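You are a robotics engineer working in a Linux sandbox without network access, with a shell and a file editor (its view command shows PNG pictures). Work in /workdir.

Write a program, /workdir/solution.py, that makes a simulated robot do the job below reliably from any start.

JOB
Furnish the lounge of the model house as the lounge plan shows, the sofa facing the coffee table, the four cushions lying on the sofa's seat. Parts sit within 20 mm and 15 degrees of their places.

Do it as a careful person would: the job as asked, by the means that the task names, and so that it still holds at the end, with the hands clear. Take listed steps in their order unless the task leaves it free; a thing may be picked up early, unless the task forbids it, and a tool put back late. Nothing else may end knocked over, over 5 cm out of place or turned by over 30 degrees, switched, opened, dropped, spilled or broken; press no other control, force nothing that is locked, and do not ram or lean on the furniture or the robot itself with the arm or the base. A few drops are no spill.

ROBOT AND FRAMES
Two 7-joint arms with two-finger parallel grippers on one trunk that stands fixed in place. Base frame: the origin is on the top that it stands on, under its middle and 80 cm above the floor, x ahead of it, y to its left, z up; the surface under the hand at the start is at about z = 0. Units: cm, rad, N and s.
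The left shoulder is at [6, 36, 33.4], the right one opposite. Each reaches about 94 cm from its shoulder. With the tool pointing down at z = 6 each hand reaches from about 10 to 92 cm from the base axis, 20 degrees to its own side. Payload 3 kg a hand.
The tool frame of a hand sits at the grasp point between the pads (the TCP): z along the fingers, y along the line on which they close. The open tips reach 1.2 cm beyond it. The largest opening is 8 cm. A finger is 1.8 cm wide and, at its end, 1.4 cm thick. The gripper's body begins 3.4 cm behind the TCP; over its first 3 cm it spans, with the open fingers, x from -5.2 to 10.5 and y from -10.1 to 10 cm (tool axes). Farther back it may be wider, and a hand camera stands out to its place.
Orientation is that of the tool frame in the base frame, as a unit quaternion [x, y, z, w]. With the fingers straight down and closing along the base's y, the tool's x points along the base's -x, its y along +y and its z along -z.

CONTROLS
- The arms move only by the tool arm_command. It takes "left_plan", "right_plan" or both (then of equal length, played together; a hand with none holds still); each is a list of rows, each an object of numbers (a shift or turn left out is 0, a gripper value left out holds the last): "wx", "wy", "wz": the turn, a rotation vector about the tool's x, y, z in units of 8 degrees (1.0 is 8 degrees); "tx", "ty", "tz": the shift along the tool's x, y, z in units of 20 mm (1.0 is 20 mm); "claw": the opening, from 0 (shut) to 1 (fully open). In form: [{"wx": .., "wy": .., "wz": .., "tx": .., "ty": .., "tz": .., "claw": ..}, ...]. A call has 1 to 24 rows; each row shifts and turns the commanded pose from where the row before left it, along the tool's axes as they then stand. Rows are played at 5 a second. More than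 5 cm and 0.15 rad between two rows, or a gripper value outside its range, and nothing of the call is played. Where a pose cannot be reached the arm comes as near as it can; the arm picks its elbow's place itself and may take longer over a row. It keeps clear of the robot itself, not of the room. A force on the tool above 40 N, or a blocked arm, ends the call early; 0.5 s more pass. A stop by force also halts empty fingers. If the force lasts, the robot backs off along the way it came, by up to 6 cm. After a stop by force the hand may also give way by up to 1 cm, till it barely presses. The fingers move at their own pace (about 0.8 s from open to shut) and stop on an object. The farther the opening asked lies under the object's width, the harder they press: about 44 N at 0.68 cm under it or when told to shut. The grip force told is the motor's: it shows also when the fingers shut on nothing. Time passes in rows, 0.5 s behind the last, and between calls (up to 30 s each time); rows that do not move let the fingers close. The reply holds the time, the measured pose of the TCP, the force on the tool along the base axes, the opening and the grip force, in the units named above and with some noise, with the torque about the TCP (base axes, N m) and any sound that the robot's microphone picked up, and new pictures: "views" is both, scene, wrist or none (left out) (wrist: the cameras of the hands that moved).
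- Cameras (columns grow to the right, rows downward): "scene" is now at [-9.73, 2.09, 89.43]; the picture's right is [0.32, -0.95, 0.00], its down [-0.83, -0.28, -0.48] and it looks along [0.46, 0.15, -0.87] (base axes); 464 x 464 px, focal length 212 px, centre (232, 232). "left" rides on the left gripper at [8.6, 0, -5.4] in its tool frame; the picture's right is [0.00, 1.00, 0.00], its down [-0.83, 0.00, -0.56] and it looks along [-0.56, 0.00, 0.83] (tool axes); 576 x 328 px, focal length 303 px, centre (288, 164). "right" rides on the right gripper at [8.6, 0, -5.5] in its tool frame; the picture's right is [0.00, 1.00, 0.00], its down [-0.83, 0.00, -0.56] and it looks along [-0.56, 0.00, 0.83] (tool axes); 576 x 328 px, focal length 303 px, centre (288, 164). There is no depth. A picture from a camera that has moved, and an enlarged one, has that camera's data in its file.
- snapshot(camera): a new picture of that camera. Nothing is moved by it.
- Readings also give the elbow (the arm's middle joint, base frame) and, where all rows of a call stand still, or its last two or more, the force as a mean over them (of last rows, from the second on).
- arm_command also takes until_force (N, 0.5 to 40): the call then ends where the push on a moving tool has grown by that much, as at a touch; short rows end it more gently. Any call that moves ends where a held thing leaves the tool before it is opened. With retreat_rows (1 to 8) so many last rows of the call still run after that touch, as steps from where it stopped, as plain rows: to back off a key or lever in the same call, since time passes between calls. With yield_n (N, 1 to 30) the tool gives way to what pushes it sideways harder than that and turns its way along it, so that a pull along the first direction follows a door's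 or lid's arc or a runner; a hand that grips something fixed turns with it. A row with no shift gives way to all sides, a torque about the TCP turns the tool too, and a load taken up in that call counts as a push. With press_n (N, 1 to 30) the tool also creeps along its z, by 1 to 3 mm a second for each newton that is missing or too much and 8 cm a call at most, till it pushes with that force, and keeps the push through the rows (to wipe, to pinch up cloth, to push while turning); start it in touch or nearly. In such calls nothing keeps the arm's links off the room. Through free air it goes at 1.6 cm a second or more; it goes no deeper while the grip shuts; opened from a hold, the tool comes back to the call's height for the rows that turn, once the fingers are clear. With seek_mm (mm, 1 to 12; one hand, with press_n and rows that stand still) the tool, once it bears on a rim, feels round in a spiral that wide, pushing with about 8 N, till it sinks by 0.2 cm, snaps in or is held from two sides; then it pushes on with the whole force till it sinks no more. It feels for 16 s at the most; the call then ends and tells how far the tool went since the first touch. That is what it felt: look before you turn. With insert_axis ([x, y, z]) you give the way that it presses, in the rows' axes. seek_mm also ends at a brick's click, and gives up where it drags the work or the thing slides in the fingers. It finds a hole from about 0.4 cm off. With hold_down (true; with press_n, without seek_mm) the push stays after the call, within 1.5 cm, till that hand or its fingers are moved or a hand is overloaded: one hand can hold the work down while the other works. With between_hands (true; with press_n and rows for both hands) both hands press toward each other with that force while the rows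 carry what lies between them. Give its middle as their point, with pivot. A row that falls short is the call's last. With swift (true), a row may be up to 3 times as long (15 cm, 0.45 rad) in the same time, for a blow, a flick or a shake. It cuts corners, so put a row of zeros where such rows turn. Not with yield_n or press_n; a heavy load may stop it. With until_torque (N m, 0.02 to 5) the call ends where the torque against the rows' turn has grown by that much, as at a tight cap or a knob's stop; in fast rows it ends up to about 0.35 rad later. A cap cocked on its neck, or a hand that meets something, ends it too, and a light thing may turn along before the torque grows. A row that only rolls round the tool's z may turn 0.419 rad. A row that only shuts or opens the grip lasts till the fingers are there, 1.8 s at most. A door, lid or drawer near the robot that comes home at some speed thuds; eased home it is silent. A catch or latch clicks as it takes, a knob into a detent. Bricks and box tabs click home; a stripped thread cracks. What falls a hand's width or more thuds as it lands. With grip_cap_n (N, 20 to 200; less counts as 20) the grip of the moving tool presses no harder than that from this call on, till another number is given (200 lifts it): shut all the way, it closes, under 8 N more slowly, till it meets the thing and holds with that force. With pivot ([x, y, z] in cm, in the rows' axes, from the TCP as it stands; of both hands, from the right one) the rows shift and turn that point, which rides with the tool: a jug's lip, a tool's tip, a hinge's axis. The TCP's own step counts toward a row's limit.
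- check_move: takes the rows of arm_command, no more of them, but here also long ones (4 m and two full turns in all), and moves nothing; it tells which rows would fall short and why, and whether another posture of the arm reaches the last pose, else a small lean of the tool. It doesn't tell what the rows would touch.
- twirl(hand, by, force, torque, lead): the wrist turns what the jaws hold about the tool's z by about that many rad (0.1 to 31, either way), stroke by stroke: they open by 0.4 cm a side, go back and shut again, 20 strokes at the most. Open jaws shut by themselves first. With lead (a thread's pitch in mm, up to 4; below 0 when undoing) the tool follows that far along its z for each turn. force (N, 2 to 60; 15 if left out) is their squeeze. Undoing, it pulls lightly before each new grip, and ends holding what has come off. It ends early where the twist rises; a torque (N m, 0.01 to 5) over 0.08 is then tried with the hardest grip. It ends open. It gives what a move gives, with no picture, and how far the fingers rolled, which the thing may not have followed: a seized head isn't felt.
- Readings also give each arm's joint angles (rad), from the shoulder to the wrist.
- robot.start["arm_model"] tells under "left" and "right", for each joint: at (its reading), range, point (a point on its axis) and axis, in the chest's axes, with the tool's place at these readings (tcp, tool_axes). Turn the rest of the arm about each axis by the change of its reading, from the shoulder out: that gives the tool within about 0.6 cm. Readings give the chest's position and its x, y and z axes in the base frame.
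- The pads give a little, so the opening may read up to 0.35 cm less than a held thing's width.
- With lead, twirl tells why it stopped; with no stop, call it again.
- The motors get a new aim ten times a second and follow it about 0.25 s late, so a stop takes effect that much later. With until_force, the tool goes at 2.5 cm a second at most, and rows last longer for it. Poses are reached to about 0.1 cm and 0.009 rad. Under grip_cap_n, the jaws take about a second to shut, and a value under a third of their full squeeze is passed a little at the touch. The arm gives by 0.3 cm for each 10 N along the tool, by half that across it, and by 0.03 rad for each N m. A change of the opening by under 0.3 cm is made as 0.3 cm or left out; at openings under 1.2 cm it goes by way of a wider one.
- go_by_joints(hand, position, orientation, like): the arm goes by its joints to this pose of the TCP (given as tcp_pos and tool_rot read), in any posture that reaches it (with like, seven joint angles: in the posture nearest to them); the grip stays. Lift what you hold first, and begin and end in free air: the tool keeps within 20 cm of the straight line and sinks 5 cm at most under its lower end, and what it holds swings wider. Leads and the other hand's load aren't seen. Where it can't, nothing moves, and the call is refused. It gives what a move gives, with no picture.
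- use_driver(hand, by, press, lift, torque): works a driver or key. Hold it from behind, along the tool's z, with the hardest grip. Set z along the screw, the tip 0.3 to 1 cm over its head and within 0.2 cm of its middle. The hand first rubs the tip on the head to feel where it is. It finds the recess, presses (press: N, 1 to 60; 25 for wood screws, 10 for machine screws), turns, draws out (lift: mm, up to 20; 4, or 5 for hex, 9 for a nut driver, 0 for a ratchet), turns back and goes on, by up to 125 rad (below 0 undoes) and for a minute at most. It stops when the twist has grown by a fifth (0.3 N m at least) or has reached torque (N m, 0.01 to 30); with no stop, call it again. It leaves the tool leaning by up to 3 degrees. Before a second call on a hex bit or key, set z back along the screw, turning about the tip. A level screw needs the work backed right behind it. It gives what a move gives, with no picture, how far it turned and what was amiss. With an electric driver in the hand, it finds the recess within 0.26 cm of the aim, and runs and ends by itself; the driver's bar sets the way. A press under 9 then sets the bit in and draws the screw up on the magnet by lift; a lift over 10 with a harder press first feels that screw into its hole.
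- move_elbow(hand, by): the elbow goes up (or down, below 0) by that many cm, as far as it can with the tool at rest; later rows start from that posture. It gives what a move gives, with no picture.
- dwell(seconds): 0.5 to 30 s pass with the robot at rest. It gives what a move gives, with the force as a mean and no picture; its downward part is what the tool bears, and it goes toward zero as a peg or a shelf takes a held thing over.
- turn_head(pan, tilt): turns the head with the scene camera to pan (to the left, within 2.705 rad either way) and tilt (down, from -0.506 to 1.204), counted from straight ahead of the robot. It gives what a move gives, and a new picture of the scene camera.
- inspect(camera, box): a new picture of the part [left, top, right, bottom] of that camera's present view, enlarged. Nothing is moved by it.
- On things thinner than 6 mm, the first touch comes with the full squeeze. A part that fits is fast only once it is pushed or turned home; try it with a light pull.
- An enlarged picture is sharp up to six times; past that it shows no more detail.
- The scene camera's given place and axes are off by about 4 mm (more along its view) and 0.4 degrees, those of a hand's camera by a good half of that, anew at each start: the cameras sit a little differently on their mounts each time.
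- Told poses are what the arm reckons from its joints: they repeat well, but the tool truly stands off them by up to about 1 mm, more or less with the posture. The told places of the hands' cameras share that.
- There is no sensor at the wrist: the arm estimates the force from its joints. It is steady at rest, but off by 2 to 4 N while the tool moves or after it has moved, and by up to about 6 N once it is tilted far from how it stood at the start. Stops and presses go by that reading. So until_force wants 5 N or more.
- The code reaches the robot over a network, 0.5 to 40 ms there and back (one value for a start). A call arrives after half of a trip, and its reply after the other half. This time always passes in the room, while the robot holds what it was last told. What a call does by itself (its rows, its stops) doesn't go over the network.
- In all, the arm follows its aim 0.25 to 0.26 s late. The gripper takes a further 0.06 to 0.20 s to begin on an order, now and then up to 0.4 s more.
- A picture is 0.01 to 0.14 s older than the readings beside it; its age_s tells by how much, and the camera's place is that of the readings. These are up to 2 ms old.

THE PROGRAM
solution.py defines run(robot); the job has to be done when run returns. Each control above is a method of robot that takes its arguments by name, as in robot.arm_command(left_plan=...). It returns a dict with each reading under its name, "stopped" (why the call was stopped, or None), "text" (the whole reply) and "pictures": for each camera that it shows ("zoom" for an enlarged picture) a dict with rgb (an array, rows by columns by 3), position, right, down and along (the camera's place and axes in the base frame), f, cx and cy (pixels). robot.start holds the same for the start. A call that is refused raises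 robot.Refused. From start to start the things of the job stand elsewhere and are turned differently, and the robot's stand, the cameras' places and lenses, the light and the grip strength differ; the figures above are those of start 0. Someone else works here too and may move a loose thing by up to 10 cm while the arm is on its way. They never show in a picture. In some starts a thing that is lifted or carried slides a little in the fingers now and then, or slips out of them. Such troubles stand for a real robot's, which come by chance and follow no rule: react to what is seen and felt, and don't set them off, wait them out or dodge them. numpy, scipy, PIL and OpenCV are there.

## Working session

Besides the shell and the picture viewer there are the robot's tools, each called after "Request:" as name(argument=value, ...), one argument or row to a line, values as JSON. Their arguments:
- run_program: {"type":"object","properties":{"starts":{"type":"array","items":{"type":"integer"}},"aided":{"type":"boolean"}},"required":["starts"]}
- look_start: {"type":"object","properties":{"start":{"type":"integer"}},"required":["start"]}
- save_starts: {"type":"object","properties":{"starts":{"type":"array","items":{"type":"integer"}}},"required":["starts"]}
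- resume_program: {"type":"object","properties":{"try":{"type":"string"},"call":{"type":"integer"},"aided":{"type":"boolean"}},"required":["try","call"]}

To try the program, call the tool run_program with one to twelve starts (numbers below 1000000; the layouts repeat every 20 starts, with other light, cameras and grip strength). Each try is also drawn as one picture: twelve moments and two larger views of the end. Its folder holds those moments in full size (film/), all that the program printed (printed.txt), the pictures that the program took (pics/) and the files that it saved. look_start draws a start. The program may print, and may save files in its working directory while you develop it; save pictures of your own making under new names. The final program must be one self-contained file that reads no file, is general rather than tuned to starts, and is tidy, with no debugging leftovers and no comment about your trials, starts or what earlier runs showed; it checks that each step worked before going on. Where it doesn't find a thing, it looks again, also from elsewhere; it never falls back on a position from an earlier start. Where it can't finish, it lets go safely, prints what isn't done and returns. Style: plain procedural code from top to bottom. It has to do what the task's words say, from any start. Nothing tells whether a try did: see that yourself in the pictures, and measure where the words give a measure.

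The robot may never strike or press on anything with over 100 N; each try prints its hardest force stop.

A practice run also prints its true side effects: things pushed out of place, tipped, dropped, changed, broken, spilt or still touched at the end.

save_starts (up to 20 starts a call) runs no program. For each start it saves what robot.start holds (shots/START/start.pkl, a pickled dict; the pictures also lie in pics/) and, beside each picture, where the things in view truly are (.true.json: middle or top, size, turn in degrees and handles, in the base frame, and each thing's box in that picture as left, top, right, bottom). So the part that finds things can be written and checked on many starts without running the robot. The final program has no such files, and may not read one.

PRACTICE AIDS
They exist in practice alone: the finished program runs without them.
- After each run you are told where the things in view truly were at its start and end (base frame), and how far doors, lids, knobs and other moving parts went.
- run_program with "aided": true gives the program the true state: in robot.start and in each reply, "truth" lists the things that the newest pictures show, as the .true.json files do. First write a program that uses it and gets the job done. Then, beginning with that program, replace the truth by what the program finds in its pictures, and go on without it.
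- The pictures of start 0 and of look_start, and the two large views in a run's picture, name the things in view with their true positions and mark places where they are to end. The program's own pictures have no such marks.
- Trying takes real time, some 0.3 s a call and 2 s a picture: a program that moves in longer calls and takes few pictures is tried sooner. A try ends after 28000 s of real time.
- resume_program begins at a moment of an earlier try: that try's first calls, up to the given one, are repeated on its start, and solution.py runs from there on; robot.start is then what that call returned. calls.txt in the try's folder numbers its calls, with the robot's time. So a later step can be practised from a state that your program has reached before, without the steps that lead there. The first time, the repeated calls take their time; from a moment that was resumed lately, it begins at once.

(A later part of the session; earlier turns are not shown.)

```bash
cd /workdir && cat src/c_see.py src/d_map.py
```

```text
# ---------------------------------------------------------------- matching models to pictures

def blur(image, sigma):
    return cv2.GaussianBlur(image, (0, 0), sigma)


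def project(view, points):
    image = points @ view.matrix[:, :3].T + view.matrix[:, 3]
    return image[..., :2] / np.maximum(image[..., 2:], 0.5)


def white_balance(picture):
    """The gains that take a camera's colour cast out: the bluest surfaces in a wide view of the workshop are grey."""
    pixels = blur(picture["rgb"].astype(np.float32), 2).reshape(-1, 3)
    pixels = pixels[(pixels.max(1) < 230) & (pixels.min(1) > 40)]
    shares = pixels / pixels.mean(1, keepdims=True)
    cool = shares[:, 2] - shares[:, 0]
    return np.clip(1 / np.median(shares[cool > np.percentile(cool, 80)], 0), 0.8, 1.25)


def make_view(picture, camera, hidden):
    """A picture with its projection and its colour classes; hidden lists bodies to mask."""
    axes = np.array([picture["right"], picture["down"], picture["along"]], float)
    eye = np.array(picture["position"], float) + camera.shift @ axes
    lens = np.array([[picture["f"], 0, picture["cx"] - 0.5], [0, picture["f"], picture["cy"] - 0.5], [0, 0, 1]])
    view = SimpleNamespace(eye=eye, axes=axes, f=picture["f"], matrix=lens @ np.column_stack([axes, -axes @ eye]),
                           log=np.log(blur(np.float32(picture["rgb"] * camera.gains), 0.7) + 20), layers={})
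    view.free = np.ones(view.log.shape[:2], np.float32)
    for body in hidden:
        cv2.fillConvexPoly(view.free, cv2.convexHull(np.int32(project(view, body))), 0)
    red, green, blue = cv2.split(blur(view.log, 0.6))
    view.tint, greenness = blue - red, green - (red + blue) / 2
    light = np.exp(np.maximum(red, blue)) - 20
    relative = light / np.percentile(light, 75)
    view.colours = {
        "grey": ramp(view.tint, -0.2, -0.08) * ramp(abs(greenness), 0.11, 0.06) * ramp(light, 245, 225),
        "wood": ramp(view.tint, -0.3, -0.6) * ramp(greenness, -0.1, -0.03) * ramp(red - green, 0.12, 0.22),
        "leaf": ramp(green - red + 0.35 * (green - blue), 0.05, 0.17) * ramp(view.tint, -0.1, -0.25),
        "dark": ramp(relative, 0.55, 0.3),
        "pale": ramp(relative, 0.55, 0.75) * ramp(view.tint, -0.33, -0.2),
        "white": ramp(blue - blur(blue, 5), 0, 0.3) * ramp(view.tint - blur(view.tint, 12), -0.05, 0.15)}
    return view


def layer(view, colour, sigma):
    """One colour class, or for None the edges' direction as a doubled angle, blurred by about sigma pixels."""
    sigma = 0.7 * 2 ** round(np.log2(max(1, sigma / 0.7)))
    if (colour, sigma) not in view.layers:
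        if colour:
            found = blur(view.colours[colour.split()[-1]], sigma)
            found = (1 - found if colour.startswith("not") else found) * view.free
        else:
            channels = cv2.transform(view.log, np.array([[0.58, 0.58, 0.58], [-1.5, 0, 1.5], [-2, 4, -2]]))
            dx, dy = [cv2.Sobel(channels, -1, order, 1 - order, scale=1 / 8) for order in (1, 0)]
            xx, yy, xy = [np.einsum("ijk,ijk->ij", a, b) for a, b in ((dx, dx), (dy, dy), (dx, dy))]
            gain = view.free / (0.7 * blur(xx + yy, sigma) + 0.5 * blur(xx + yy, 3 * sigma) + 4e-4 / sigma)
            found = cv2.merge([blur(xx - yy, sigma) * gain, blur(2 * xy, sigma) * gain])
        view.layers[colour, sigma] = found
    return view.layers[colour, sigma]


def match(model, poses, views, tolerance):
    """How well the views show all of a model's features at each pose, up to about 1; tolerance is the blur in cm."""
    if len(poses) > 6000:
        return np.concatenate([match(model, some, views, tolerance) for some in np.array_split(poses, 4)])
    score = np.zeros(len(poses))
    matrices = [(view.matrix @ poses).astype(np.float32).reshape(-1, 4) for view in views]
    for colour, weight, samples in model:
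        total, seen = 0.0, 0.0
        points = np.float32(np.vstack([samples[:, :3].T, np.ones(len(samples))]))
        for view, matrix in zip(views, matrices):
            u, v, depth = (matrix @ points).reshape(len(poses), 3, -1).transpose(1, 0, 2)
            depth = np.maximum(depth, 0.5)
            u, v = u / depth, v / depth
            found = cv2.remap(layer(view, colour, tolerance * view.f / np.median(depth[:, 0])), u, v, cv2.INTER_LINEAR)
            if not colour:
                du, dv, dw = (matrix[:, :3] @ np.float32(samples[:, 3:].T)).reshape(len(poses), 3, -1).transpose(1, 0, 2)
                du, dv = du - u * dw, dv - v * dw
                found = ((dv * dv - du * du) * found[..., 0] - 2 * du * dv * found[..., 1]) / (du * du + dv * dv + 1e-6)
            total, seen = total + found.sum(1), seen + cv2.remap(view.free, u, v, cv2.INTER_NEAREST).sum(1)
        unseen = np.maximum(0, 0.4 * len(views) * len(samples) - seen)
        support = (total + 0.3 * unseen) / (seen + unseen)
        score += weight * np.log(0.15 + np.maximum(support, 0.1 * support))
    return np.exp(score / sum(weight for _, weight, _ in model)) - 0.15


def refine(model, poses, views, tolerance, spread, pivot=(0, 0, 0)):
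    """The best (pose, score) of a narrowing random search round the poses; spread is (xy, z, yaw, lean)."""
    spread, pivot = np.repeat(spread, (2, 1, 1, 2)), np.array(pivot, float)
    for stage in range(10):
        scale = 0.7 ** stage
        best = poses[np.argsort(-match(model, poses, views, tolerance * scale))[:max(3, 24 >> stage)]]
        noise = state.random.normal(size=(400, 6)) * spread * scale * (state.random.random((400, 6)) < 0.7)
        noise[:len(best)] = 0
        poses = best[np.arange(400) % len(best)]
        middle = place(poses, [pivot])[:, 0]
        poses = pose(middle + noise[:, :3], *noise[:, 3:].T) @ pose(-middle) @ poses
    best = poses[np.argmax(match(model, poses, views, 0.03))]
    return best, match(model, best[None], views, 0.05)[0]


def model_of(kind, lying_at):
    return kind.rests[-1 if lean_of(lying_at) > 45 else 0][1]


def search(kind, views, spots, count, height_doubt):
    """The best fits (pose, score) of a kind of part that stands or lies at any of the spots, best first."""
    fits = []
    for index, (rest, model) in enumerate(kind.rests):
        colour, _, samples = model[0]
        key = place(rest, samples[:, :3]).mean(0)
        keyed = spots[match([(colour, 1, key[None] * (0, 0, 1))], pose(spots), views, 0.3) > 0.25 * (colour != "wood")]
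        if not len(keyed):
            continue
        rough, poses = [(shade, weight, points[::2]) for shade, weight, points in model], []
        size = max(abs(place(rest, corners(box))[:, :2] - key[:2]).max() for box in kind.solids)
        for turn in np.arange(0, 360 if index else 360 / kind.symmetry, min(24, np.degrees(0.35 / size))):
            seeds = np.tile(pose(yaw=turn) @ pose(-key * (1, 1, 0)) @ rest, (len(keyed), 1, 1))
            seeds[:, :3, 3] += keyed
            poses.append(seeds[np.argsort(-match(rough, seeds, views[:3], 0.18))[:200]])
        poses = np.vstack(poses)
        poses = poses[np.argsort(-match(model, poses, views, 0.15))]
        for _ in range(count + 3):
            if len(poses):
                alike = distance(poses, poses[0]) < 1.5
                spread = (0.15, height_doubt, 15 / size, 1.5 * (kind is LAMP))
                fits.append(refine(model, poses[alike][:60], views, 0.15, spread, samples[:, :3].mean(0)))
                poses = poses[~alike]
    return sorted(fits, key=lambda fit: -fit[1])


def detail_of(view):
    """The fine changes of brightness and colour in a view."""
    channels = cv2.transform(view.log, np.array([[0.58, 0.58, 0.58], [-1.5, 0, 1.5], [-0.9, 1.8, -0.9]]))
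    return channels - blur(channels, 2.0)


def stereo(views):
    """Points on the edges and patterns of the first view, from a sweep of level planes through all the views."""
    details = [detail_of(view) for view in views]
    size = details[0].shape[1::-1]

    def dot(a, b):
        return cv2.blur(cv2.transform(cv2.multiply(a, b), np.ones((1, 3))), (5, 5))

    def plane(view, z):
        return view.matrix @ [[1, 0, 0], [0, 1, 0], [0, 0, z], [0, 0, 1]]

    energy = dot(details[0], details[0])
    rows, columns = np.nonzero((energy > 6e-4) & ((details[0] ** 2).sum(2) > 0.5 * energy)
                               & (cv2.erode(views[0].free, np.ones((11, 11))) > 0))
    step = 90 / views[0].f
    levels = np.arange(-0.6, 11, step)
    score = np.zeros((len(levels), len(rows)), np.float32)
    for view, detail in zip(views[1:], details[1:]):
        detail = detail * cv2.erode(view.free, np.ones((7, 7)))[..., None]
        for index, z in enumerate(levels):
            other = cv2.warpPerspective(detail, plane(views[0], z) @ np.linalg.inv(plane(view, z)), size)
            score[index] += (2 * dot(details[0], other) / (energy + dot(other, other) + 2e-4))[rows, columns]
    score /= len(views) - 1
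    best = np.clip(score.argmax(0), 1, len(levels) - 2)
    below, peak, above = [score[best + offset, np.arange(len(rows))] for offset in (-1, 0, 1)]
    rival = np.where(abs(np.arange(len(levels))[:, None] - best) > 6, score, -1).max(0)
    sure = (peak > 0.7) & (peak > rival + 0.15)
    z = levels[best] + step * np.clip((above - below) / np.maximum(4 * peak - 2 * (above + below), 1e-3), -1, 1)
    rays = np.column_stack([columns, rows, np.ones(len(rows))]) @ np.linalg.inv(views[0].matrix[:, :3]).T
    points = (views[0].eye + rays * ((z - views[0].eye[2]) / rays[:, 2])[:, None])[sure]
    return points[cKDTree(points).query(points, 8)[0][:, -1] < 110 / views[0].f]


# ---------------------------------------------------------------- the height map

CELL, MAP_ORIGIN, MAP_SHAPE = 0.2, np.array([-10, -90]), (550, 1050)


def cells(points):
    index = np.int32((points[..., :2] - MAP_ORIGIN) / CELL)
    return np.clip(index[..., 0], 0, MAP_SHAPE[0] - 1), np.clip(index[..., 1], 0, MAP_SHAPE[1] - 1)


def stamp(heights, body, solids):
    for box in solids:
        points = place(body, corners(box))
        outline = cv2.convexHull(np.int32(((points[:, :2] - MAP_ORIGIN) / CELL - 0.5) * 16)[:, ::-1].copy())
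        np.maximum(heights, cv2.fillConvexPoly(np.zeros_like(heights), outline, points[:, 2].max(), 8, 4), out=heights)


def height_map(without=None, clutter=True):
    """How high things stand: the house, the parts but one, and what else was seen on the bench."""
    heights = state.fixed.copy()
    for part in state.parts.values():
        if part.pose is not None and part is not without:
            stamp(heights, part.pose, part.kind.solids)
    if clutter:
        np.maximum.at(heights, cells(state.clutter), state.clutter[:, 2])
    return heights


def widened(heights, margin):
    reach = np.arange(-int(margin / CELL + 0.01), int(margin / CELL + 0.01) + 1) * CELL
    return cv2.dilate(heights, np.uint8(np.hypot(reach[:, None], reach) <= margin + 0.03))


def shortfall(heights, poses, points):
    """How far a body would have to rise from each pose to be clear of the map."""
    points = place(poses, points)
    return (heights[cells(points)] - points[..., 2]).max(-1)


def inside(points, body, solids, margin):
    local = place(np.linalg.inv(body), points)
    return np.any([((local > np.array(box[::2]) - margin) & (local < np.array(box[1::2]) + margin)).all(1)
                   for box in solids], 0)


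def in_view(view, points, border=20):
    u, v = np.int32(project(view, points)).T
    rows, columns = view.free.shape
    framed = (u > border) & (u < columns - border) & (v > border) & (v < rows - border)
    return framed & (view.free[np.clip(v, 0, rows - 1), np.clip(u, 0, columns - 1)] > 0)


def map_clutter(views):
    """Replaces what the views cover of the bench by what they show."""
    points = stereo(views)
    points = points[(points[:, 2] > 0.25) & ~inside(points, state.house, [(-20, 20, -36, 36, 0, 45)], 0.5)]
    covered = np.all([in_view(view, state.clutter) for view in views], 0)
    state.clutter = np.vstack([state.clutter[~covered], points])
    for part in state.parts.values():
        if part.pose is not None:
            note(part, part.pose)


def note(part, found):
    """Records where a part is, and takes it out of the clutter."""
    part.pose, part.last_seen = found, place(found, [part.kind.key])[0]
    state.clutter = state.clutter[~inside(state.clutter, found, part.kind.solids, 0.45)]
```

```bash
cd /workdir && cat src/e_move.py src/f_look.py
```

```text
# ---------------------------------------------------------------- moving the arms

def tool(hand):
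    result = pose(state.readings[hand + "_tcp_pos"])
    result[:3, :3] = Rotation.from_quat(state.readings[hand + "_tool_rot"]).as_matrix()
    return result


def opening(hand):
    return state.readings[hand + "_gripper_width"]


def twist(hand, poses):
    """The tool's yaw counted from the middle of the last joint's range, and the yaw at that middle."""
    offset = poses[..., :3, 3] - SHOULDER * (1, SIDE[hand], 1)
    middle = np.degrees(np.arctan2(offset[..., 1], offset[..., 0])) - 45 * SIDE[hand]
    return wrap(yaw_of(poses) - middle), middle


def room_to_robot(poses):
    """How far a hand stays from the head's mast, the arms' feet and the shoulder of a parked arm."""
    x, y, z = np.moveaxis(place(poses, HAND_POINTS), -1, 0)
    foot = np.hypot(x - 6.5, abs(y) - 35.4) - np.interp(z, (12, 18), (9.6, 6.2))
    shoulder = np.sqrt((x - 9) ** 2 + (abs(y) - 28) ** 2 + (z - SHOULDER[2]) ** 2) - 5.9
    return np.minimum(np.minimum(foot, shoulder), x).min(-1)


def strain(hand, poses):
    """A cost that grows toward the limits of an arm's reach and room, and is 100 or more beyond them.

    The wrist's casing stands out on the arm's inner side, and comes forward as the arm swings its elbow in."""
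    axis, shoulder = poses[..., :3, 2], SHOULDER * (1, SIDE[hand], 1)
    flange = poses[..., :3, 3] - 20.7 * axis
    back = shoulder - flange - ((shoulder - flange) * axis).sum(-1, keepdims=True) * axis
    back /= np.linalg.norm(back, axis=-1, keepdims=True)
    inner = SIDE[hand] * np.cross(back, axis)
    wrist = np.array([flange + along * back + across * inner for along, across in ((8.8, 0), (8.8, 10), (-3.2, 12.9))])
    cramped = np.tensordot((100, 4, 2, 1), [(limit[cells(wrist)] > wrist[..., 2]).any(0) for limit in state.wrist_limits], 1)
    reach, turned, room = np.linalg.norm(wrist[0] - shoulder, axis=-1), abs(twist(hand, poses)[0]), room_to_robot(poses)
    beyond = (reach < 24) | (reach > 69.5) | (turned > 148) | (lean_of(poses) < 128) | (room < -1)
    return (2 * ramp(reach, 31, 24) + 2 * ramp(reach, 63, 69.5) + ramp(turned, 110, 148) + 4 * ramp(room, 2, -1)
            + cramped + 100 * beyond)


def rows_along(start, poses, step, turn):
    """The rows that lead through the poses, none longer than step or turn, each with the pose that it ends at."""
    rows = []
    for target in poses:
        count = int(np.ceil(max(distance(start, target) / step, angle_between(start, target) / turn, 1e-6)))
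        spin = Rotation.from_matrix(start[:3, :3].T @ target[:3, :3]).as_rotvec() / count
        shift = start[:3, :3].T @ (target - start)[:3, 3] / count
        for index in range(count):
            values = [*Rotation.from_rotvec(-spin * index).apply(shift) / 2, *np.degrees(spin) / 8]
            end = pose(shift * (index + 1))
            end[:3, :3] = Rotation.from_rotvec(spin * (index + 1)).as_matrix()
            rows.append((dict(zip(("tx", "ty", "tz", "wx", "wy", "wz"), map(float, values))), start @ end))
        start = target
    return rows


def follow(hand, poses, step=4.0, **options):
    """Moves the tool through the poses; True if it arrived without a stop."""
    rows = rows_along(tool(hand), poses, step, 1.9 * step + 0.4)
    for first in range(0, len(rows), 24):
        plan, ends = zip(*rows[first:first + 24])
        state.readings = state.robot.arm_command(**{hand + "_plan": list(plan)}, **options)
        if state.readings["stopped"] or distance(tool(hand), ends[-1]) > 1 or angle_between(tool(hand), ends[-1]) > 4:
            return False
    return True


def rise(hand, height, step=4.0):
    return follow(hand, [raised(tool(hand), height)], step)


def set_jaws(hand, width, force=20):
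    if abs(width - opening(hand)) > 0.1:
        state.readings = state.robot.arm_command(**{hand + "_plan": [{"claw": min(1.0, width / 8)}]}, grip_cap_n=force)


def thinned(path, count):
    return list(path[np.linspace(0, len(path) - 1, min(count, len(path))).round().astype(int)])


def reachable(hand, poses):
    """Asks the robot whether the tool can go through the poses from where it is."""
    plan = [row for row, _ in rows_along(tool(hand), poses, 150, 120)]
    return "short" not in state.robot.check_move(**{hand + "_plan": plan[:24]})["text"]


def route(hand, start, end, part=None, hold=None):
    """Poses from above start to above end that clear everything, round or over it, as low as may be."""
    body = fill(HAND + finger_solids(8 if part is None else part.kind.width), 2.6)
    if part is not None:
        body = np.vstack([body, place(np.linalg.inv(hold), fill(part.kind.solids, 2.0))])
    heights = widened(height_map(without=part), 1.8 if part is None else 1.2)
    yaws = [sum(twist(hand, each)) for each in (start, end)]
    first, last = [Rotation.from_matrix((pose(yaw=-yaw) @ each)[:3, :3]) for yaw, each in zip(yaws, (start, end))]
    count = int(np.clip(max(distance(start, end) / 1.6, abs(yaws[1] - yaws[0]) / 5), 4, 60))
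    share = np.linspace(0, 1, count)[:, None]
    bends = grid(*[np.array([0, -0.35, 0.35, -0.8, 0.8]) * max(distance(start, end), 15)] * 2, [0])
    best_cost, best = np.inf, None
    for turned in (share, np.clip(1.6 * share, 0, 1), np.clip(1.6 * share - 0.6, 0, 1)):
        path = pose(yaw=yaws[0] + turned[:, 0] * (yaws[1] - yaws[0]))
        path[:, :3, :3] @= (first * Rotation.from_rotvec(turned * (first.inv() * last).as_rotvec())).as_matrix()
        for bend in bends:
            path[:, :3, 3] = (1 - share) * start[:3, 3] + share * end[:3, 3] + 2 * share * (1 - share) * bend
            cost = 0.1 * distance(path[1:], path[:-1]).sum()
            if cost < best_cost:
                z = maximum_filter1d(path[:, 2, 3] + np.maximum(shortfall(heights, path, body) + 1.5, 0), 3)
                lift = np.minimum(np.maximum.accumulate(z), np.maximum.accumulate(z[::-1])[::-1]) - path[:, 2, 3]
                strains = strain(hand, raised(path, lift))
                cost += lift.mean() + 0.3 * lift.max() + strains.max() + 2 * strains.mean()
                if cost < best_cost:
                    best_cost, best = cost, raised(path, lift)
    return np.array([*best[:-1:2], best[-1], raised(end, max(0, shortfall(heights, end, body) + 1.5))])


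def glide(hand, target):
    """Takes an empty hand to a pose, or to the free air above it, if the robot says that it can."""
    path = route(hand, tool(hand), target)
    return reachable(hand, thinned(path, 16)) and follow(hand, path)


def make_way(hand):
    """Parks the other hand, and this one too if its elbow has swung far to one side."""
    for each in SIDE:
        shoulder = SHOULDER * (1, SIDE[each], 1)
        sideways = np.cross((0, 0, 1), tool(each)[:3, 3] - shoulder)
        swung = abs((state.readings[each + "_elbow"] - shoulder) @ sideways) > 12 * np.linalg.norm(sideways)
        if swung or (each != hand and distance(tool(each), parking(each)) > 3):
            park(each)


def parking(hand):
    return pose((32, 62 * SIDE[hand], 47), 30 * SIDE[hand]) @ DOWN


def park(hand):
    """Takes a hand out of the way and sets its elbow upright; one that is hemmed in goes up in front of the robot first."""
    target = parking(hand)
    if not glide(hand, target):
        glide(hand, pose((38, 0, 47), yaw_of(tool(hand))) @ DOWN)
        rise(hand, max(0, 47 - tool(hand)[2, 3]))
    try:
        state.readings = state.robot.go_by_joints(hand=hand, position=target[:3, 3].tolist(), like=PARKED_JOINTS,
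                                                  orientation=Rotation.from_matrix(target[:3, :3]).as_quat().tolist())
    except state.robot.Refused:
        print(f"The {hand} arm can't be set upright from here, and stays as it is.")


def lower(hand, target):
    """Feels down to a pose, slowly at the last; returns how far above it the tool stopped."""
    if tool(hand)[2, 3] < target[2, 3] + 1.3 or follow(hand, [raised(target, 1.0)], 0.24, until_force=7):
        follow(hand, [target], 0.09, until_force=6)
    return tool(hand)[2, 3] - target[2, 3]


# ---------------------------------------------------------------- looking

def look(hand, target=None, zoom=1):
    """A view from a hand's camera, enlarged round a target point."""
    camera = state.cameras[hand]
    if zoom == 1:
        picture = state.robot.snapshot(camera=hand)["pictures"][hand]
    else:
        x, y, z = place(np.linalg.inv(tool(hand) @ camera.mount), [target])[0]
        half = camera.size / 2 / zoom
        middle = np.clip(camera.centre + camera.f * np.array([x, y]) / z, half, camera.size - half)
        box = [int(value) for value in (*(middle - half), *(middle + half))]
        picture = state.robot.inspect(camera=hand, box=box)["pictures"]["zoom"]
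    fingers = [place(tool(hand), corners(np.add(box, (-0.1, 0.1) * 3))) for box in finger_solids(opening(hand))]
    return make_view(picture, camera, fingers)


def calibrate(hand):
    """Finds how the camera sits on its mount from where it shows the open fingers, and at first its colour cast."""
    picture = state.robot.snapshot(camera=hand)["pictures"][hand]
    told = pose(picture["position"])
    told[:3, :3] = np.transpose([picture["right"], picture["down"], picture["along"]])
    camera = state.cameras[hand] = SimpleNamespace(
        mount=np.linalg.inv(tool(hand)) @ told, f=picture["f"], centre=np.array([picture["cx"], picture["cy"]]),
        size=np.array(picture["rgb"].shape[1::-1]), shift=np.zeros(3),
        gains=state.cameras[hand].gains if hand in state.cameras else white_balance(picture))
    shifts = pose(grid(*[np.arange(-1.2, 1.21, 0.15)] * 3))
    found, score = refine(finger_model(), shifts @ tool(hand), [make_view(picture, camera, [])], 0.1, (0.1, 0.1, 0, 0))
    camera.sure = score > 0.6
    if camera.sure:
        camera.shift = (tool(hand) - found)[:3, 3] @ told[:3, :3]


def viewpoints(target, yaw, slant):
    """Ways to look down on a target, best first: a hand and four tool poses, one in the middle and three round it."""
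    heights, body = widened(height_map(), 2), fill(HAND + finger_solids(8), 3)
    ring = pose(np.vstack([np.zeros(3), circle(6, 0, 3)[:, :3]]))
    options = []
    for hand in SIDE:
        mount = state.cameras[hand].mount
        for turn, pitch in grid(range(-180, 180, 30), (34, 24, 14, 4)):
            facing = pose(yaw=yaw + turn, pitch=pitch) @ DOWN
            along = (facing @ mount)[:3, 2]
            poses = ring @ pose(target + along * 33 / along[2] - (facing @ mount)[:3, 3]) @ facing
            sight = np.linspace(target, (poses @ mount)[:, :3, 3], 30)[2:]
            cost = strain(hand, poses).max() + 100 * (shortfall(heights, poses, body).max() > -3)
            cost += (state.fixed[cells(sight)] + 1 > sight[..., 2]).any(0).sum()
            cost += abs(turn) / 40 + abs(pitch + slant - 29) / 10 + distance(tool(hand), poses[0]) / 50
            options.append((cost, hand, poses))
    return [option[1:] for option in sorted(options, key=lambda option: option[0]) if option[0] < 100]


def scan(target, zoom=1, yaw=0, slant=0):
    """Views of a target from four places, which also bring the clutter up to date."""
    for hand, poses in viewpoints(np.array(target, float), yaw, slant)[:12]:
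        make_way(hand)
        if glide(hand, poses[0]) and reachable(hand, poses):
            set_jaws(hand, 8)
            if not state.cameras[hand].sure:
                calibrate(hand)
            views = [look(hand, target, zoom)] + [look(hand, target, zoom) for each in poses[1:] if follow(hand, [each])]
            if len(views) == len(poses):
                map_clutter(views)
                return views
    return []


def find_house():
    """Looks down from high over the bench for the house's floor and front pillar."""
    model = house_model()
    for hand, x, y in (("left", 34, 25), ("left", 40, 50), ("right", 40, -5)):
        follow(hand, [pose((x, y, 47), pitch=24) @ DOWN])
        calibrate(hand)
        views = [look(hand)]
        spots = grid(np.arange(28, 66, 0.8), np.arange(y - 25, y + 55, 0.8), [0], np.arange(-15, 16, 1.5))
        poses = pose(spots[:, :3], spots[:, 3])
        poses = poses[np.argsort(-match(model[:3], poses, views, 0.5))[:6000]]
        found, score = refine(model, poses, views, 0.5, (0.5, 0, 1, 0))
        if score > 0.6:
            return found
        follow(hand, [parking(hand)])
    return None


def fix_house(found):
    state.house, state.fixed = found, np.zeros(MAP_SHAPE, np.float32)
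    stamp(state.fixed, found, HOUSE_SOLIDS)
    state.wrist_limits = [widened(state.fixed, margin) + 5 for margin in (3.5, 5.5, 7, 8.5)]


def resting_spots(part, views, middle, radius, perched):
    """Points in view, near a middle, on the bench, the floor or another part; or perched on whatever stands there."""
    spots = grid(*[np.arange(-radius, radius, 0.3)] * 2, [0]) + (*middle[:2], 0)
    heights = height_map(without=part, clutter=False)
    if perched:
        heights = widened(np.maximum(heights, height_map(without=part) - part.kind.key[2]), 1.2)
    spots[:, 2] = heights[cells(spots)]
    return spots[(sum(in_view(view, spots, 8) for view in views) >= 3) & (spots[:, 2] < 6.5)]


def sightings(part, views, middle, radius, perched=False):
    """Good fits for a part, best first, leaving out the cushions that are known to be others.

    A wide search takes weaker fits, which a close look then has to confirm. A fit as fallen over counts for less."""
    kind, wide = part.kind, radius > 5
    spots = resting_spots(part, views, middle, radius, perched) if views else []
    taken = [other.pose for other in state.parts.values() if other.kind is kind and other is not part and other.pose is not None]
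    found = []
    for fit, score in search(kind, views, spots, 5 if kind is CUSHION else 1, 0.3 * perched) if len(spots) else []:
        if lean_of(fit) > 45:
            score -= 1 if wide and kind is CUSHION else 0.12 if kind is CUSHION else 0.05
        if score > kind.least - 0.06 * wide + 0.08 * perched and all(distance(fit, other) > 1.4 for other in taken):
            key = place(fit, [kind.key])[0]
            found.append((fit, score - 0.1 * sum(np.linalg.norm(key - spot) < 2 for spot in part.mistaken)))
    return sorted(found, key=lambda each: -each[1])


def blueness(fit, views):
    points = place(fit, fill([(-0.5, 0.5, -0.5, 0.5, 0.6, 0.6)], 0.25))
    return np.median(np.concatenate([view.tint[tuple(np.int32(project(view, points[in_view(view, points, 1)])).T[::-1])]
                                     for view in views]))


def survey(yaw):
    """Looks over the bench beside the house and over the lounge for all the parts whose place isn't known."""
    missing = [part for part in state.parts.values() if part.pose is None]
    askers = {id(part.kind): part for part in missing}
    found, overviews = {key: [] for key in askers}, []
    for target in place(state.house, [(12, -53, 0), (1, -49, 0), (-10, -49, 0), (-21, -49, 0), (-8, -10, FLOOR)]):
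        views = scan(target, yaw=yaw)
        overviews += views[:2]
        for key, part in askers.items():
            found[key] += [(score, fit, part.kind is CUSHION and blueness(fit, views))
                           for fit, score in sightings(part, views, target, 28)]
    if len(missing) == len(PLAN) and overviews:
        fix_house(refine(house_model(), state.house[None], overviews, 0.3, (0.2, 0, 0.3, 0))[0])
    for key, fits in found.items():
        wanted, chosen = [part for part in missing if id(part.kind) == key], []
        for score, fit, tint in sorted(fits, key=lambda each: -each[0]):
            if len(chosen) < len(wanted) and all(distance(fit, other) > 1.4 for other, _ in chosen):
                chosen.append((fit, tint))
        for fit, tint in sorted(chosen, key=lambda each: -abs(each[1] - BLUE_TINT)):
            wanted.sort(key=lambda part: ("blue" in part.name) != (tint > BLUE_TINT))
            note(wanted.pop(0), fit)


def look_near(part, middle, radius, yaw):
    """Looks for a part near a point, enlarged if that is a small area; True if it is there."""
    part.pose = None
    zoom = 1 if radius > 5 else float(np.clip(9 / part.kind.radius, 1, 2))
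    views = scan(middle, zoom, yaw, 20 * (part.kind is LAMP))
    fits = sightings(part, views, middle, radius) or sightings(part, views, middle, min(radius, 8), perched=True)
    if fits:
        note(part, fits[0][0])
    return bool(fits)


def locate(part):
    """Brings a part's pose up to date from close by; looks wider and from other sides if it isn't where it was."""
    origin = part.last_seen
    if origin is not None and look_near(part, origin, 4.5, 0):
        return True
    for nearby, yaw in ((True, 0), (True, 90), (False, 0), (False, -90)):
        if not nearby:
            survey(yaw)
        elif origin is not None:
            look_near(part, origin, 16, yaw)
        if part.pose is not None:
            if look_near(part, part.last_seen, 4.5, yaw + 30):
                return True
            part.mistaken.append(part.last_seen)
    part.last_seen = origin
    return False


def glance(hand, part, expected):
    """One close picture of a part that should be at a pose; its pose as seen, or None.

    A part that has fallen over shows poorly from the side, so a faint match will do to say that it is still there."""
    kind = part.kind
    views = [look(hand, place(expected, [kind.key])[0], 1 if kind.radius > 2 or kind is LAMP else 2)]
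    seeds = pose(grid(*[np.arange(-0.6, 0.61, 0.15)] * 2, [0])) @ expected
    found, score = refine(model_of(kind, expected), seeds, views, 0.12, (0.1, 0, 6 / kind.radius, 0), kind.key)
    if score > kind.least - 0.03:
        return found
    return expected if lean_of(expected) > 45 and score > 0.3 else None
```

```bash
cd /workdir && cat src/g_work.py
```

```text
# ---------------------------------------------------------------- planning one move

def aim(part):
    """The pose to set a part down at: by its spot on the plan, following what it stands on as far as the plan allows."""
    spot, wanted = state.house @ pose(part.spot), state.house @ pose(part.spot + (0, part.nudge, 0))
    if part.base is not None:
        base = state.parts[part.base]
        turn = wrap(yaw_of(base.pose) - yaw_of(state.house), 360 / base.kind.symmetry)
        wanted = pose((*base.pose[:2, 3], 0), yaw_of(state.house) + turn) @ pose(part.spot + (0, part.nudge, 0) - (*base.spot[:2], 0))
    return pose((spot - wanted)[:3, 3] * (1 - 1.25 / max(1.25, distance(wanted, spot)))) @ wanted


def in_place(part, slack=0.0):
    """Whether a part stands well within the job's limits; a slack of up to 1 comes nearer to them."""
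    if part.pose is None or not supported(part):
        return False
    turn = wrap(yaw_of(part.pose) - yaw_of(state.house), 360 / part.kind.symmetry)
    return (distance(part.pose, state.house @ pose(part.spot)) < 1.55 + 0.25 * slack
            and distance(part.pose, aim(part)) < 0.7 + 0.5 * slack and lean_of(part.pose) < 10
            and abs(turn) < min(9 + 4 * slack, 40 * (1 + slack) / part.kind.radius))


def supported(part):
    """Whether what a part is to stand on is in its place."""
    return part.base is None or in_place(state.parts[part.base], 1)


def grasps(part, source, askew):
    """Tool poses that can take a part lying at a pose, and their costs: square to the part, or askew from any side."""
    kind = part.kind
    foot = max(place(source, corners(kind.solids[0]))[:, 2].min(), (lean_of(source) > 45) * state.fixed[cells(source[:3, 3])])
    if askew:
        source = pose((*place(source, fill(kind.solids, 9)).mean(0)[:2], foot))
    turns = ROUND if askew or lean_of(source) > 45 else kind.turns
    turn, pitch, offset = grid(turns, range(-kind.pitch, kind.pitch + 1, 12), [0] if askew else kind.offsets).T
    poses = source @ pose((0, 0, kind.grip), turn) @ pose(np.outer(offset, (1, 0, 0)), pitch=pitch) @ DOWN
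    poses = raised(poses, np.maximum(0, foot + 0.03 - place(poses, corners((-0.9, 0.9, -2, 2, 1.2, 1.2)))[..., 2].min(1)))
    cost = (180 - lean_of(poses)) / 15 + abs(offset) / kind.radius * 3 + 5 * abs(poses[:, 2, 1])
    for failed in part.failed:
        alike = distance(poses, failed) < 0.8
        cost += alike * (4 * (angle_between(poses, failed) < 20) + 2 * (abs(poses[:, :3, 1] @ failed[:3, 1]) > 0.9))
    usable = (abs(poses[:, 2, 1]) < 0.2) & (lean_of(poses) > 125)
    return poses[usable], cost[usable]


def crowding(maps, poses, points):
    """A cost that grows as a body comes near the things on the map, and is 100 or more where it runs into them."""
    points = place(poses, points)
    index = cells(points)
    overlaps = np.array([np.maximum(heights[index] - points[..., 2], 0).max(-1) for heights in maps])
    return (10, 3, 1.2, 0.5) @ np.minimum(overlaps[:4], 1.5) + 0.12 * overlaps[4] + 100 * (overlaps[0] > 1.2)


def plan_moves(part, source, targets, extra=0.0, askew=False):
    """The ways to take a part from a pose to any of the targets, each with its cost."""
    picks, costs = grasps(part, source, askew)
    span = part.kind.span if askew else part.kind.width
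    maps = [[widened(heights, margin) for margin in (0, 0.2, 0.5, 0.9, 1.4)] for heights in (height_map(part), height_map())]
    fingers = [fill(finger_solids(span + gap), 0.4) for gap in (PICK_GAP, RELEASE_GAP)]
    costs = costs + crowding(maps[0], picks, fingers[0]) + 2 * crowding(maps[1], picks, HAND_UNDERSIDE)
    kept = np.argsort(costs)[:120]
    picks, costs = picks[kept], costs[kept]
    drops = targets[:, None] @ np.linalg.inv(source) @ picks
    costs = costs + [crowding(maps[0], each, fingers[1]) + 2 * crowding(maps[0], each, HAND_UNDERSIDE) for each in drops]
    occupied = (shortfall(maps[0][0], targets, fill(part.kind.solids[:1], 0.5)) > 0.5) & (lean_of(targets) < 45)
    costs += (extra + 100 * occupied)[:, None]
    moves = []
    for hand in SIDE:
        total = costs + (180 - lean_of(drops)) / 15 + abs(twist(hand, picks)[0] - twist(hand, drops)[0]) / 250
        total += sum(np.maximum(strain(hand, poses), strain(hand, raised(poses, 6))) for poses in (picks, drops))
        total += 0.5 * (distance(tool(hand), parking(hand)) < 3)
        moves += [SimpleNamespace(cost=total[best, index], hand=hand, grasp=picks[index], release=drops[best, index], span=span)
                  for index, best in enumerate(total.argmin(0))]
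    return moves


def handover_poses(part):
    """Upright poses at a few free, level spots that both arms reach, from where a part can be taken anew."""
    spots = place(state.house, grid(np.arange(-28, 8, 1.0), np.arange(-62, -4, 1.0), [0]))
    spots[:, 2] = state.fixed[cells(spots)]
    heights = height_map(part)
    on_floor, on_bench, in_the_open = [cv2.distanceTransform(np.uint8(free), cv2.DIST_L2, 5)[cells(spots)] * CELL
                                       for free in (abs(heights - FLOOR) < 0.1, heights < 0.1, heights < 6.5)]
    room = np.maximum(on_floor, on_bench) - part.kind.radius
    cost = sum(strain(hand, pose(spots + (0, 0, 8)) @ DOWN) for hand in SIDE) + 3 * ramp(room, 6, 0) + 1000 * (room < 0.5)
    cost += 2 * ramp(in_the_open, 13, 7) + np.linalg.norm(spots - part.last_seen, axis=1) / 40
    chosen = []
    for _ in range(3):
        chosen.append(spots[np.argmin(cost)])
        cost += 2 * (np.linalg.norm(spots - chosen[-1], axis=1) < 6)
    return np.vstack([pose(spot, np.arange(0, 360 / part.kind.symmetry, 45)) for spot in chosen])


def choose_move(part, limit):
    """The cheapest move under a limit that the robot can make, or None.

    It goes straight to the part's place, or else to a spot where the other hand or another grasp can take the part.
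    A part that has fallen over is first stood up at such a spot. A small part that is hemmed in may be taken there askew."""
    goals, stops = aim(part) @ pose(yaw=np.arange(0, 360, 360 / part.kind.symmetry)), handover_poses(part)
    if lean_of(part.pose) > 45:
        goals, stops = stops, stops @ pose(part.kind.rests[-1][0][:3, 3] - part.pose[:3, 3]) @ part.pose
    onward = np.array([3 + min(move.cost for move in plan_moves(part, stop, goals)) for stop in stops])
    moves = plan_moves(part, part.pose, goals) + plan_moves(part, part.pose, stops, onward)
    if part.kind.span:
        moves += plan_moves(part, part.pose, stops, onward + 5, askew=True)
    for move in sorted(moves, key=lambda move: move.cost)[:30]:
        if move.cost < limit:
            make_way(move.hand)
            there = route(move.hand, tool(move.hand), hover(part, move.grasp))
            on = route(move.hand, move.grasp, move.release, part, np.linalg.inv(part.pose) @ move.grasp)
            if reachable(move.hand, [*thinned(there, 10), move.grasp, *thinned(on, 11), move.release]):
                return move
    return None


# ---------------------------------------------------------------- making one move

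def hover(part, grasp):
    return raised(grasp, 5 + 0.7 * part.kind.radius)


def holding(hand, part):
    return part.kind.width - 0.65 < opening(hand) < part.span + 0.55


def pick(part, hand, grasp):
    """Takes hold of a part after a last look at it. Returns the tool's pose in the part's frame, or None."""
    hold = np.linalg.inv(part.pose) @ grasp
    if not glide(hand, hover(part, grasp)):
        part.failed.append(grasp)
        return None
    seen = glance(hand, part, part.pose)
    if seen is None:
        return None
    note(part, seen)
    grasp = seen @ hold
    set_jaws(hand, part.span + PICK_GAP)
    spare = 0.3 if part.kind is CUSHION else 0.8
    if follow(hand, [raised(grasp, tool(hand)[2, 3] - grasp[2, 3])]) and lower(hand, grasp) < spare:
        hold = np.linalg.inv(seen) @ tool(hand)
        set_jaws(hand, 0, part.kind.force)
        if holding(hand, part):
            return hold
    part.failed.append(grasp)
    withdraw(hand, part)
    return None


def withdraw(hand, part):
    """Opens the fingers a little and rises straight out of the way."""
    if opening(hand) < part.span + PICK_GAP - 0.2:
        set_jaws(hand, max(opening(hand), part.span - 0.1) + RELEASE_GAP)
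    end = hover(part, tool(hand))
    rise(hand, 2.5, 0.7)
    follow(hand, [end], 2)
    rise(hand, max(0, shortfall(widened(height_map(), 1), tool(hand), fill(finger_solids(8) + finger_solids(5), 0.7)) + 1))
    set_jaws(hand, 8)


def carry(part, hand, hold, target):
    """Carries a held part to above a target pose; True if it arrives in the fingers."""
    path = route(hand, tool(hand), target @ hold, part, hold)
    return rise(hand, 1.2, 0.5) and follow(hand, path, 2.0) and holding(hand, part)


def put_down(hand, part, hold):
    """Sets a part that can't be carried on down at the nearest free spot, or else where it is."""
    options = handover_poses(part)
    carry(part, hand, hold, options[np.argmin(angle_between(options @ hold, tool(hand)))])
    if holding(hand, part):
        lower(hand, raised(tool(hand), hold[2, 3] - tool(hand)[2, 3] - 0.3))


def make_move(part, move):
    """One try at moving a part. Afterwards its pose is known again, or None if it has to be looked for."""
    hand, part.span = move.hand, move.span
    target = move.release @ np.linalg.inv(move.grasp) @ part.pose
    hold = pick(part, hand, move.grasp)
    if hold is None:
        return
    release = raised(target @ hold, 0 if part.kind is CUSHION else -0.3)
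    arrived = (carry(part, hand, hold, target) and follow(hand, [raised(release, tool(hand)[2, 3] - release[2, 3])], 1.0)
               and lower(hand, release) < 1.3)
    if holding(hand, part) and not arrived:
        part.failed.append(move.grasp)
        put_down(hand, part, hold)
    resting = tool(hand) @ np.linalg.inv(hold)
    part.pose, part.last_seen = None, place(resting, [part.kind.key])[0]
    part.last_seen[2] = min(part.last_seen[2], 5)
    withdraw(hand, part)
    if distance(resting, target) < 1.5:
        seen = glance(hand, part, raised(resting, target[2, 3] - resting[2, 3]))
        if seen is not None:
            note(part, seen)


# ---------------------------------------------------------------- the job

def check_lounge():
    """Measures every part in the lounge anew."""
    views = scan(place(state.house, [(0, -10, 3)])[0], 1.4, 90)
    for part in state.parts.values():
        if part.pose is not None and distance(part.pose, state.house @ pose(part.spot)) < 5:
            fits = sightings(part, views, part.last_seen, 1.5)
            if fits:
                note(part, fits[0][0])
            if not in_place(part) or not fits:
                locate(part)


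def furnish():
    """Moves the parts in the plan's order, then checks them all, and goes round again for what is amiss.

    A part that is hemmed in on the bench waits for a later round, when its neighbours may be gone."""
    for limit, slack in ((10, 0), (20, 0.3), (90, 0.5), (90, 0.7), (90, 1)):
        for part in state.parts.values():
            for _ in range(4):
                if in_place(part, slack) or not supported(part) or not locate(part) or in_place(part, slack):
                    break
                move = choose_move(part, 90 if state.fixed[cells(part.last_seen)] else limit)
                if move is None:
                    break
                make_move(part, move)
        check_lounge()
        if all(in_place(part, slack) for part in state.parts.values()):
            return


def let_go():
    """Sets down whatever a hand still holds, opens it and lifts it clear."""
    for hand in SIDE:
        if opening(hand) < 7.5:
            if state.readings[hand + "_grasp_force"] > 5:
                lower(hand, raised(tool(hand), 1.3 - tool(hand)[2, 3]))
                set_jaws(hand, opening(hand) + RELEASE_GAP)
            rise(hand, 10, 1)


def run(robot):
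    state.robot, state.readings, state.random = robot, robot.start, np.random.default_rng(0)
    state.cameras, state.clutter = {}, np.zeros((0, 3))
    state.parts = {name: SimpleNamespace(name=name, kind=kind, spot=np.array(spot), base=base, nudge=nudge, pose=None,
                                         last_seen=None, failed=[], mistaken=[]) for name, kind, spot, base, nudge in PLAN}
    for hand in SIDE:
        rise(hand, 47 - tool(hand)[2, 3])
    for hand in SIDE:
        follow(hand, [parking(hand)])
        set_jaws(hand, 8)
        calibrate(hand)
    house = find_house()
    if house is None:
        print("Not done: the model house wasn't found, so nothing was moved.")
        return
    fix_house(house)
    try:
        survey(0)
        furnish()
        for hand in SIDE:
            park(hand)
    except robot.Refused as refusal:
        print("The robot refused a command:", refusal)
        let_go()
    left = [part.name for part in state.parts.values() if not in_place(part, 1)]
    print("Not done: " + ", ".join(left) if left else "The lounge is furnished as the plan shows.")
```

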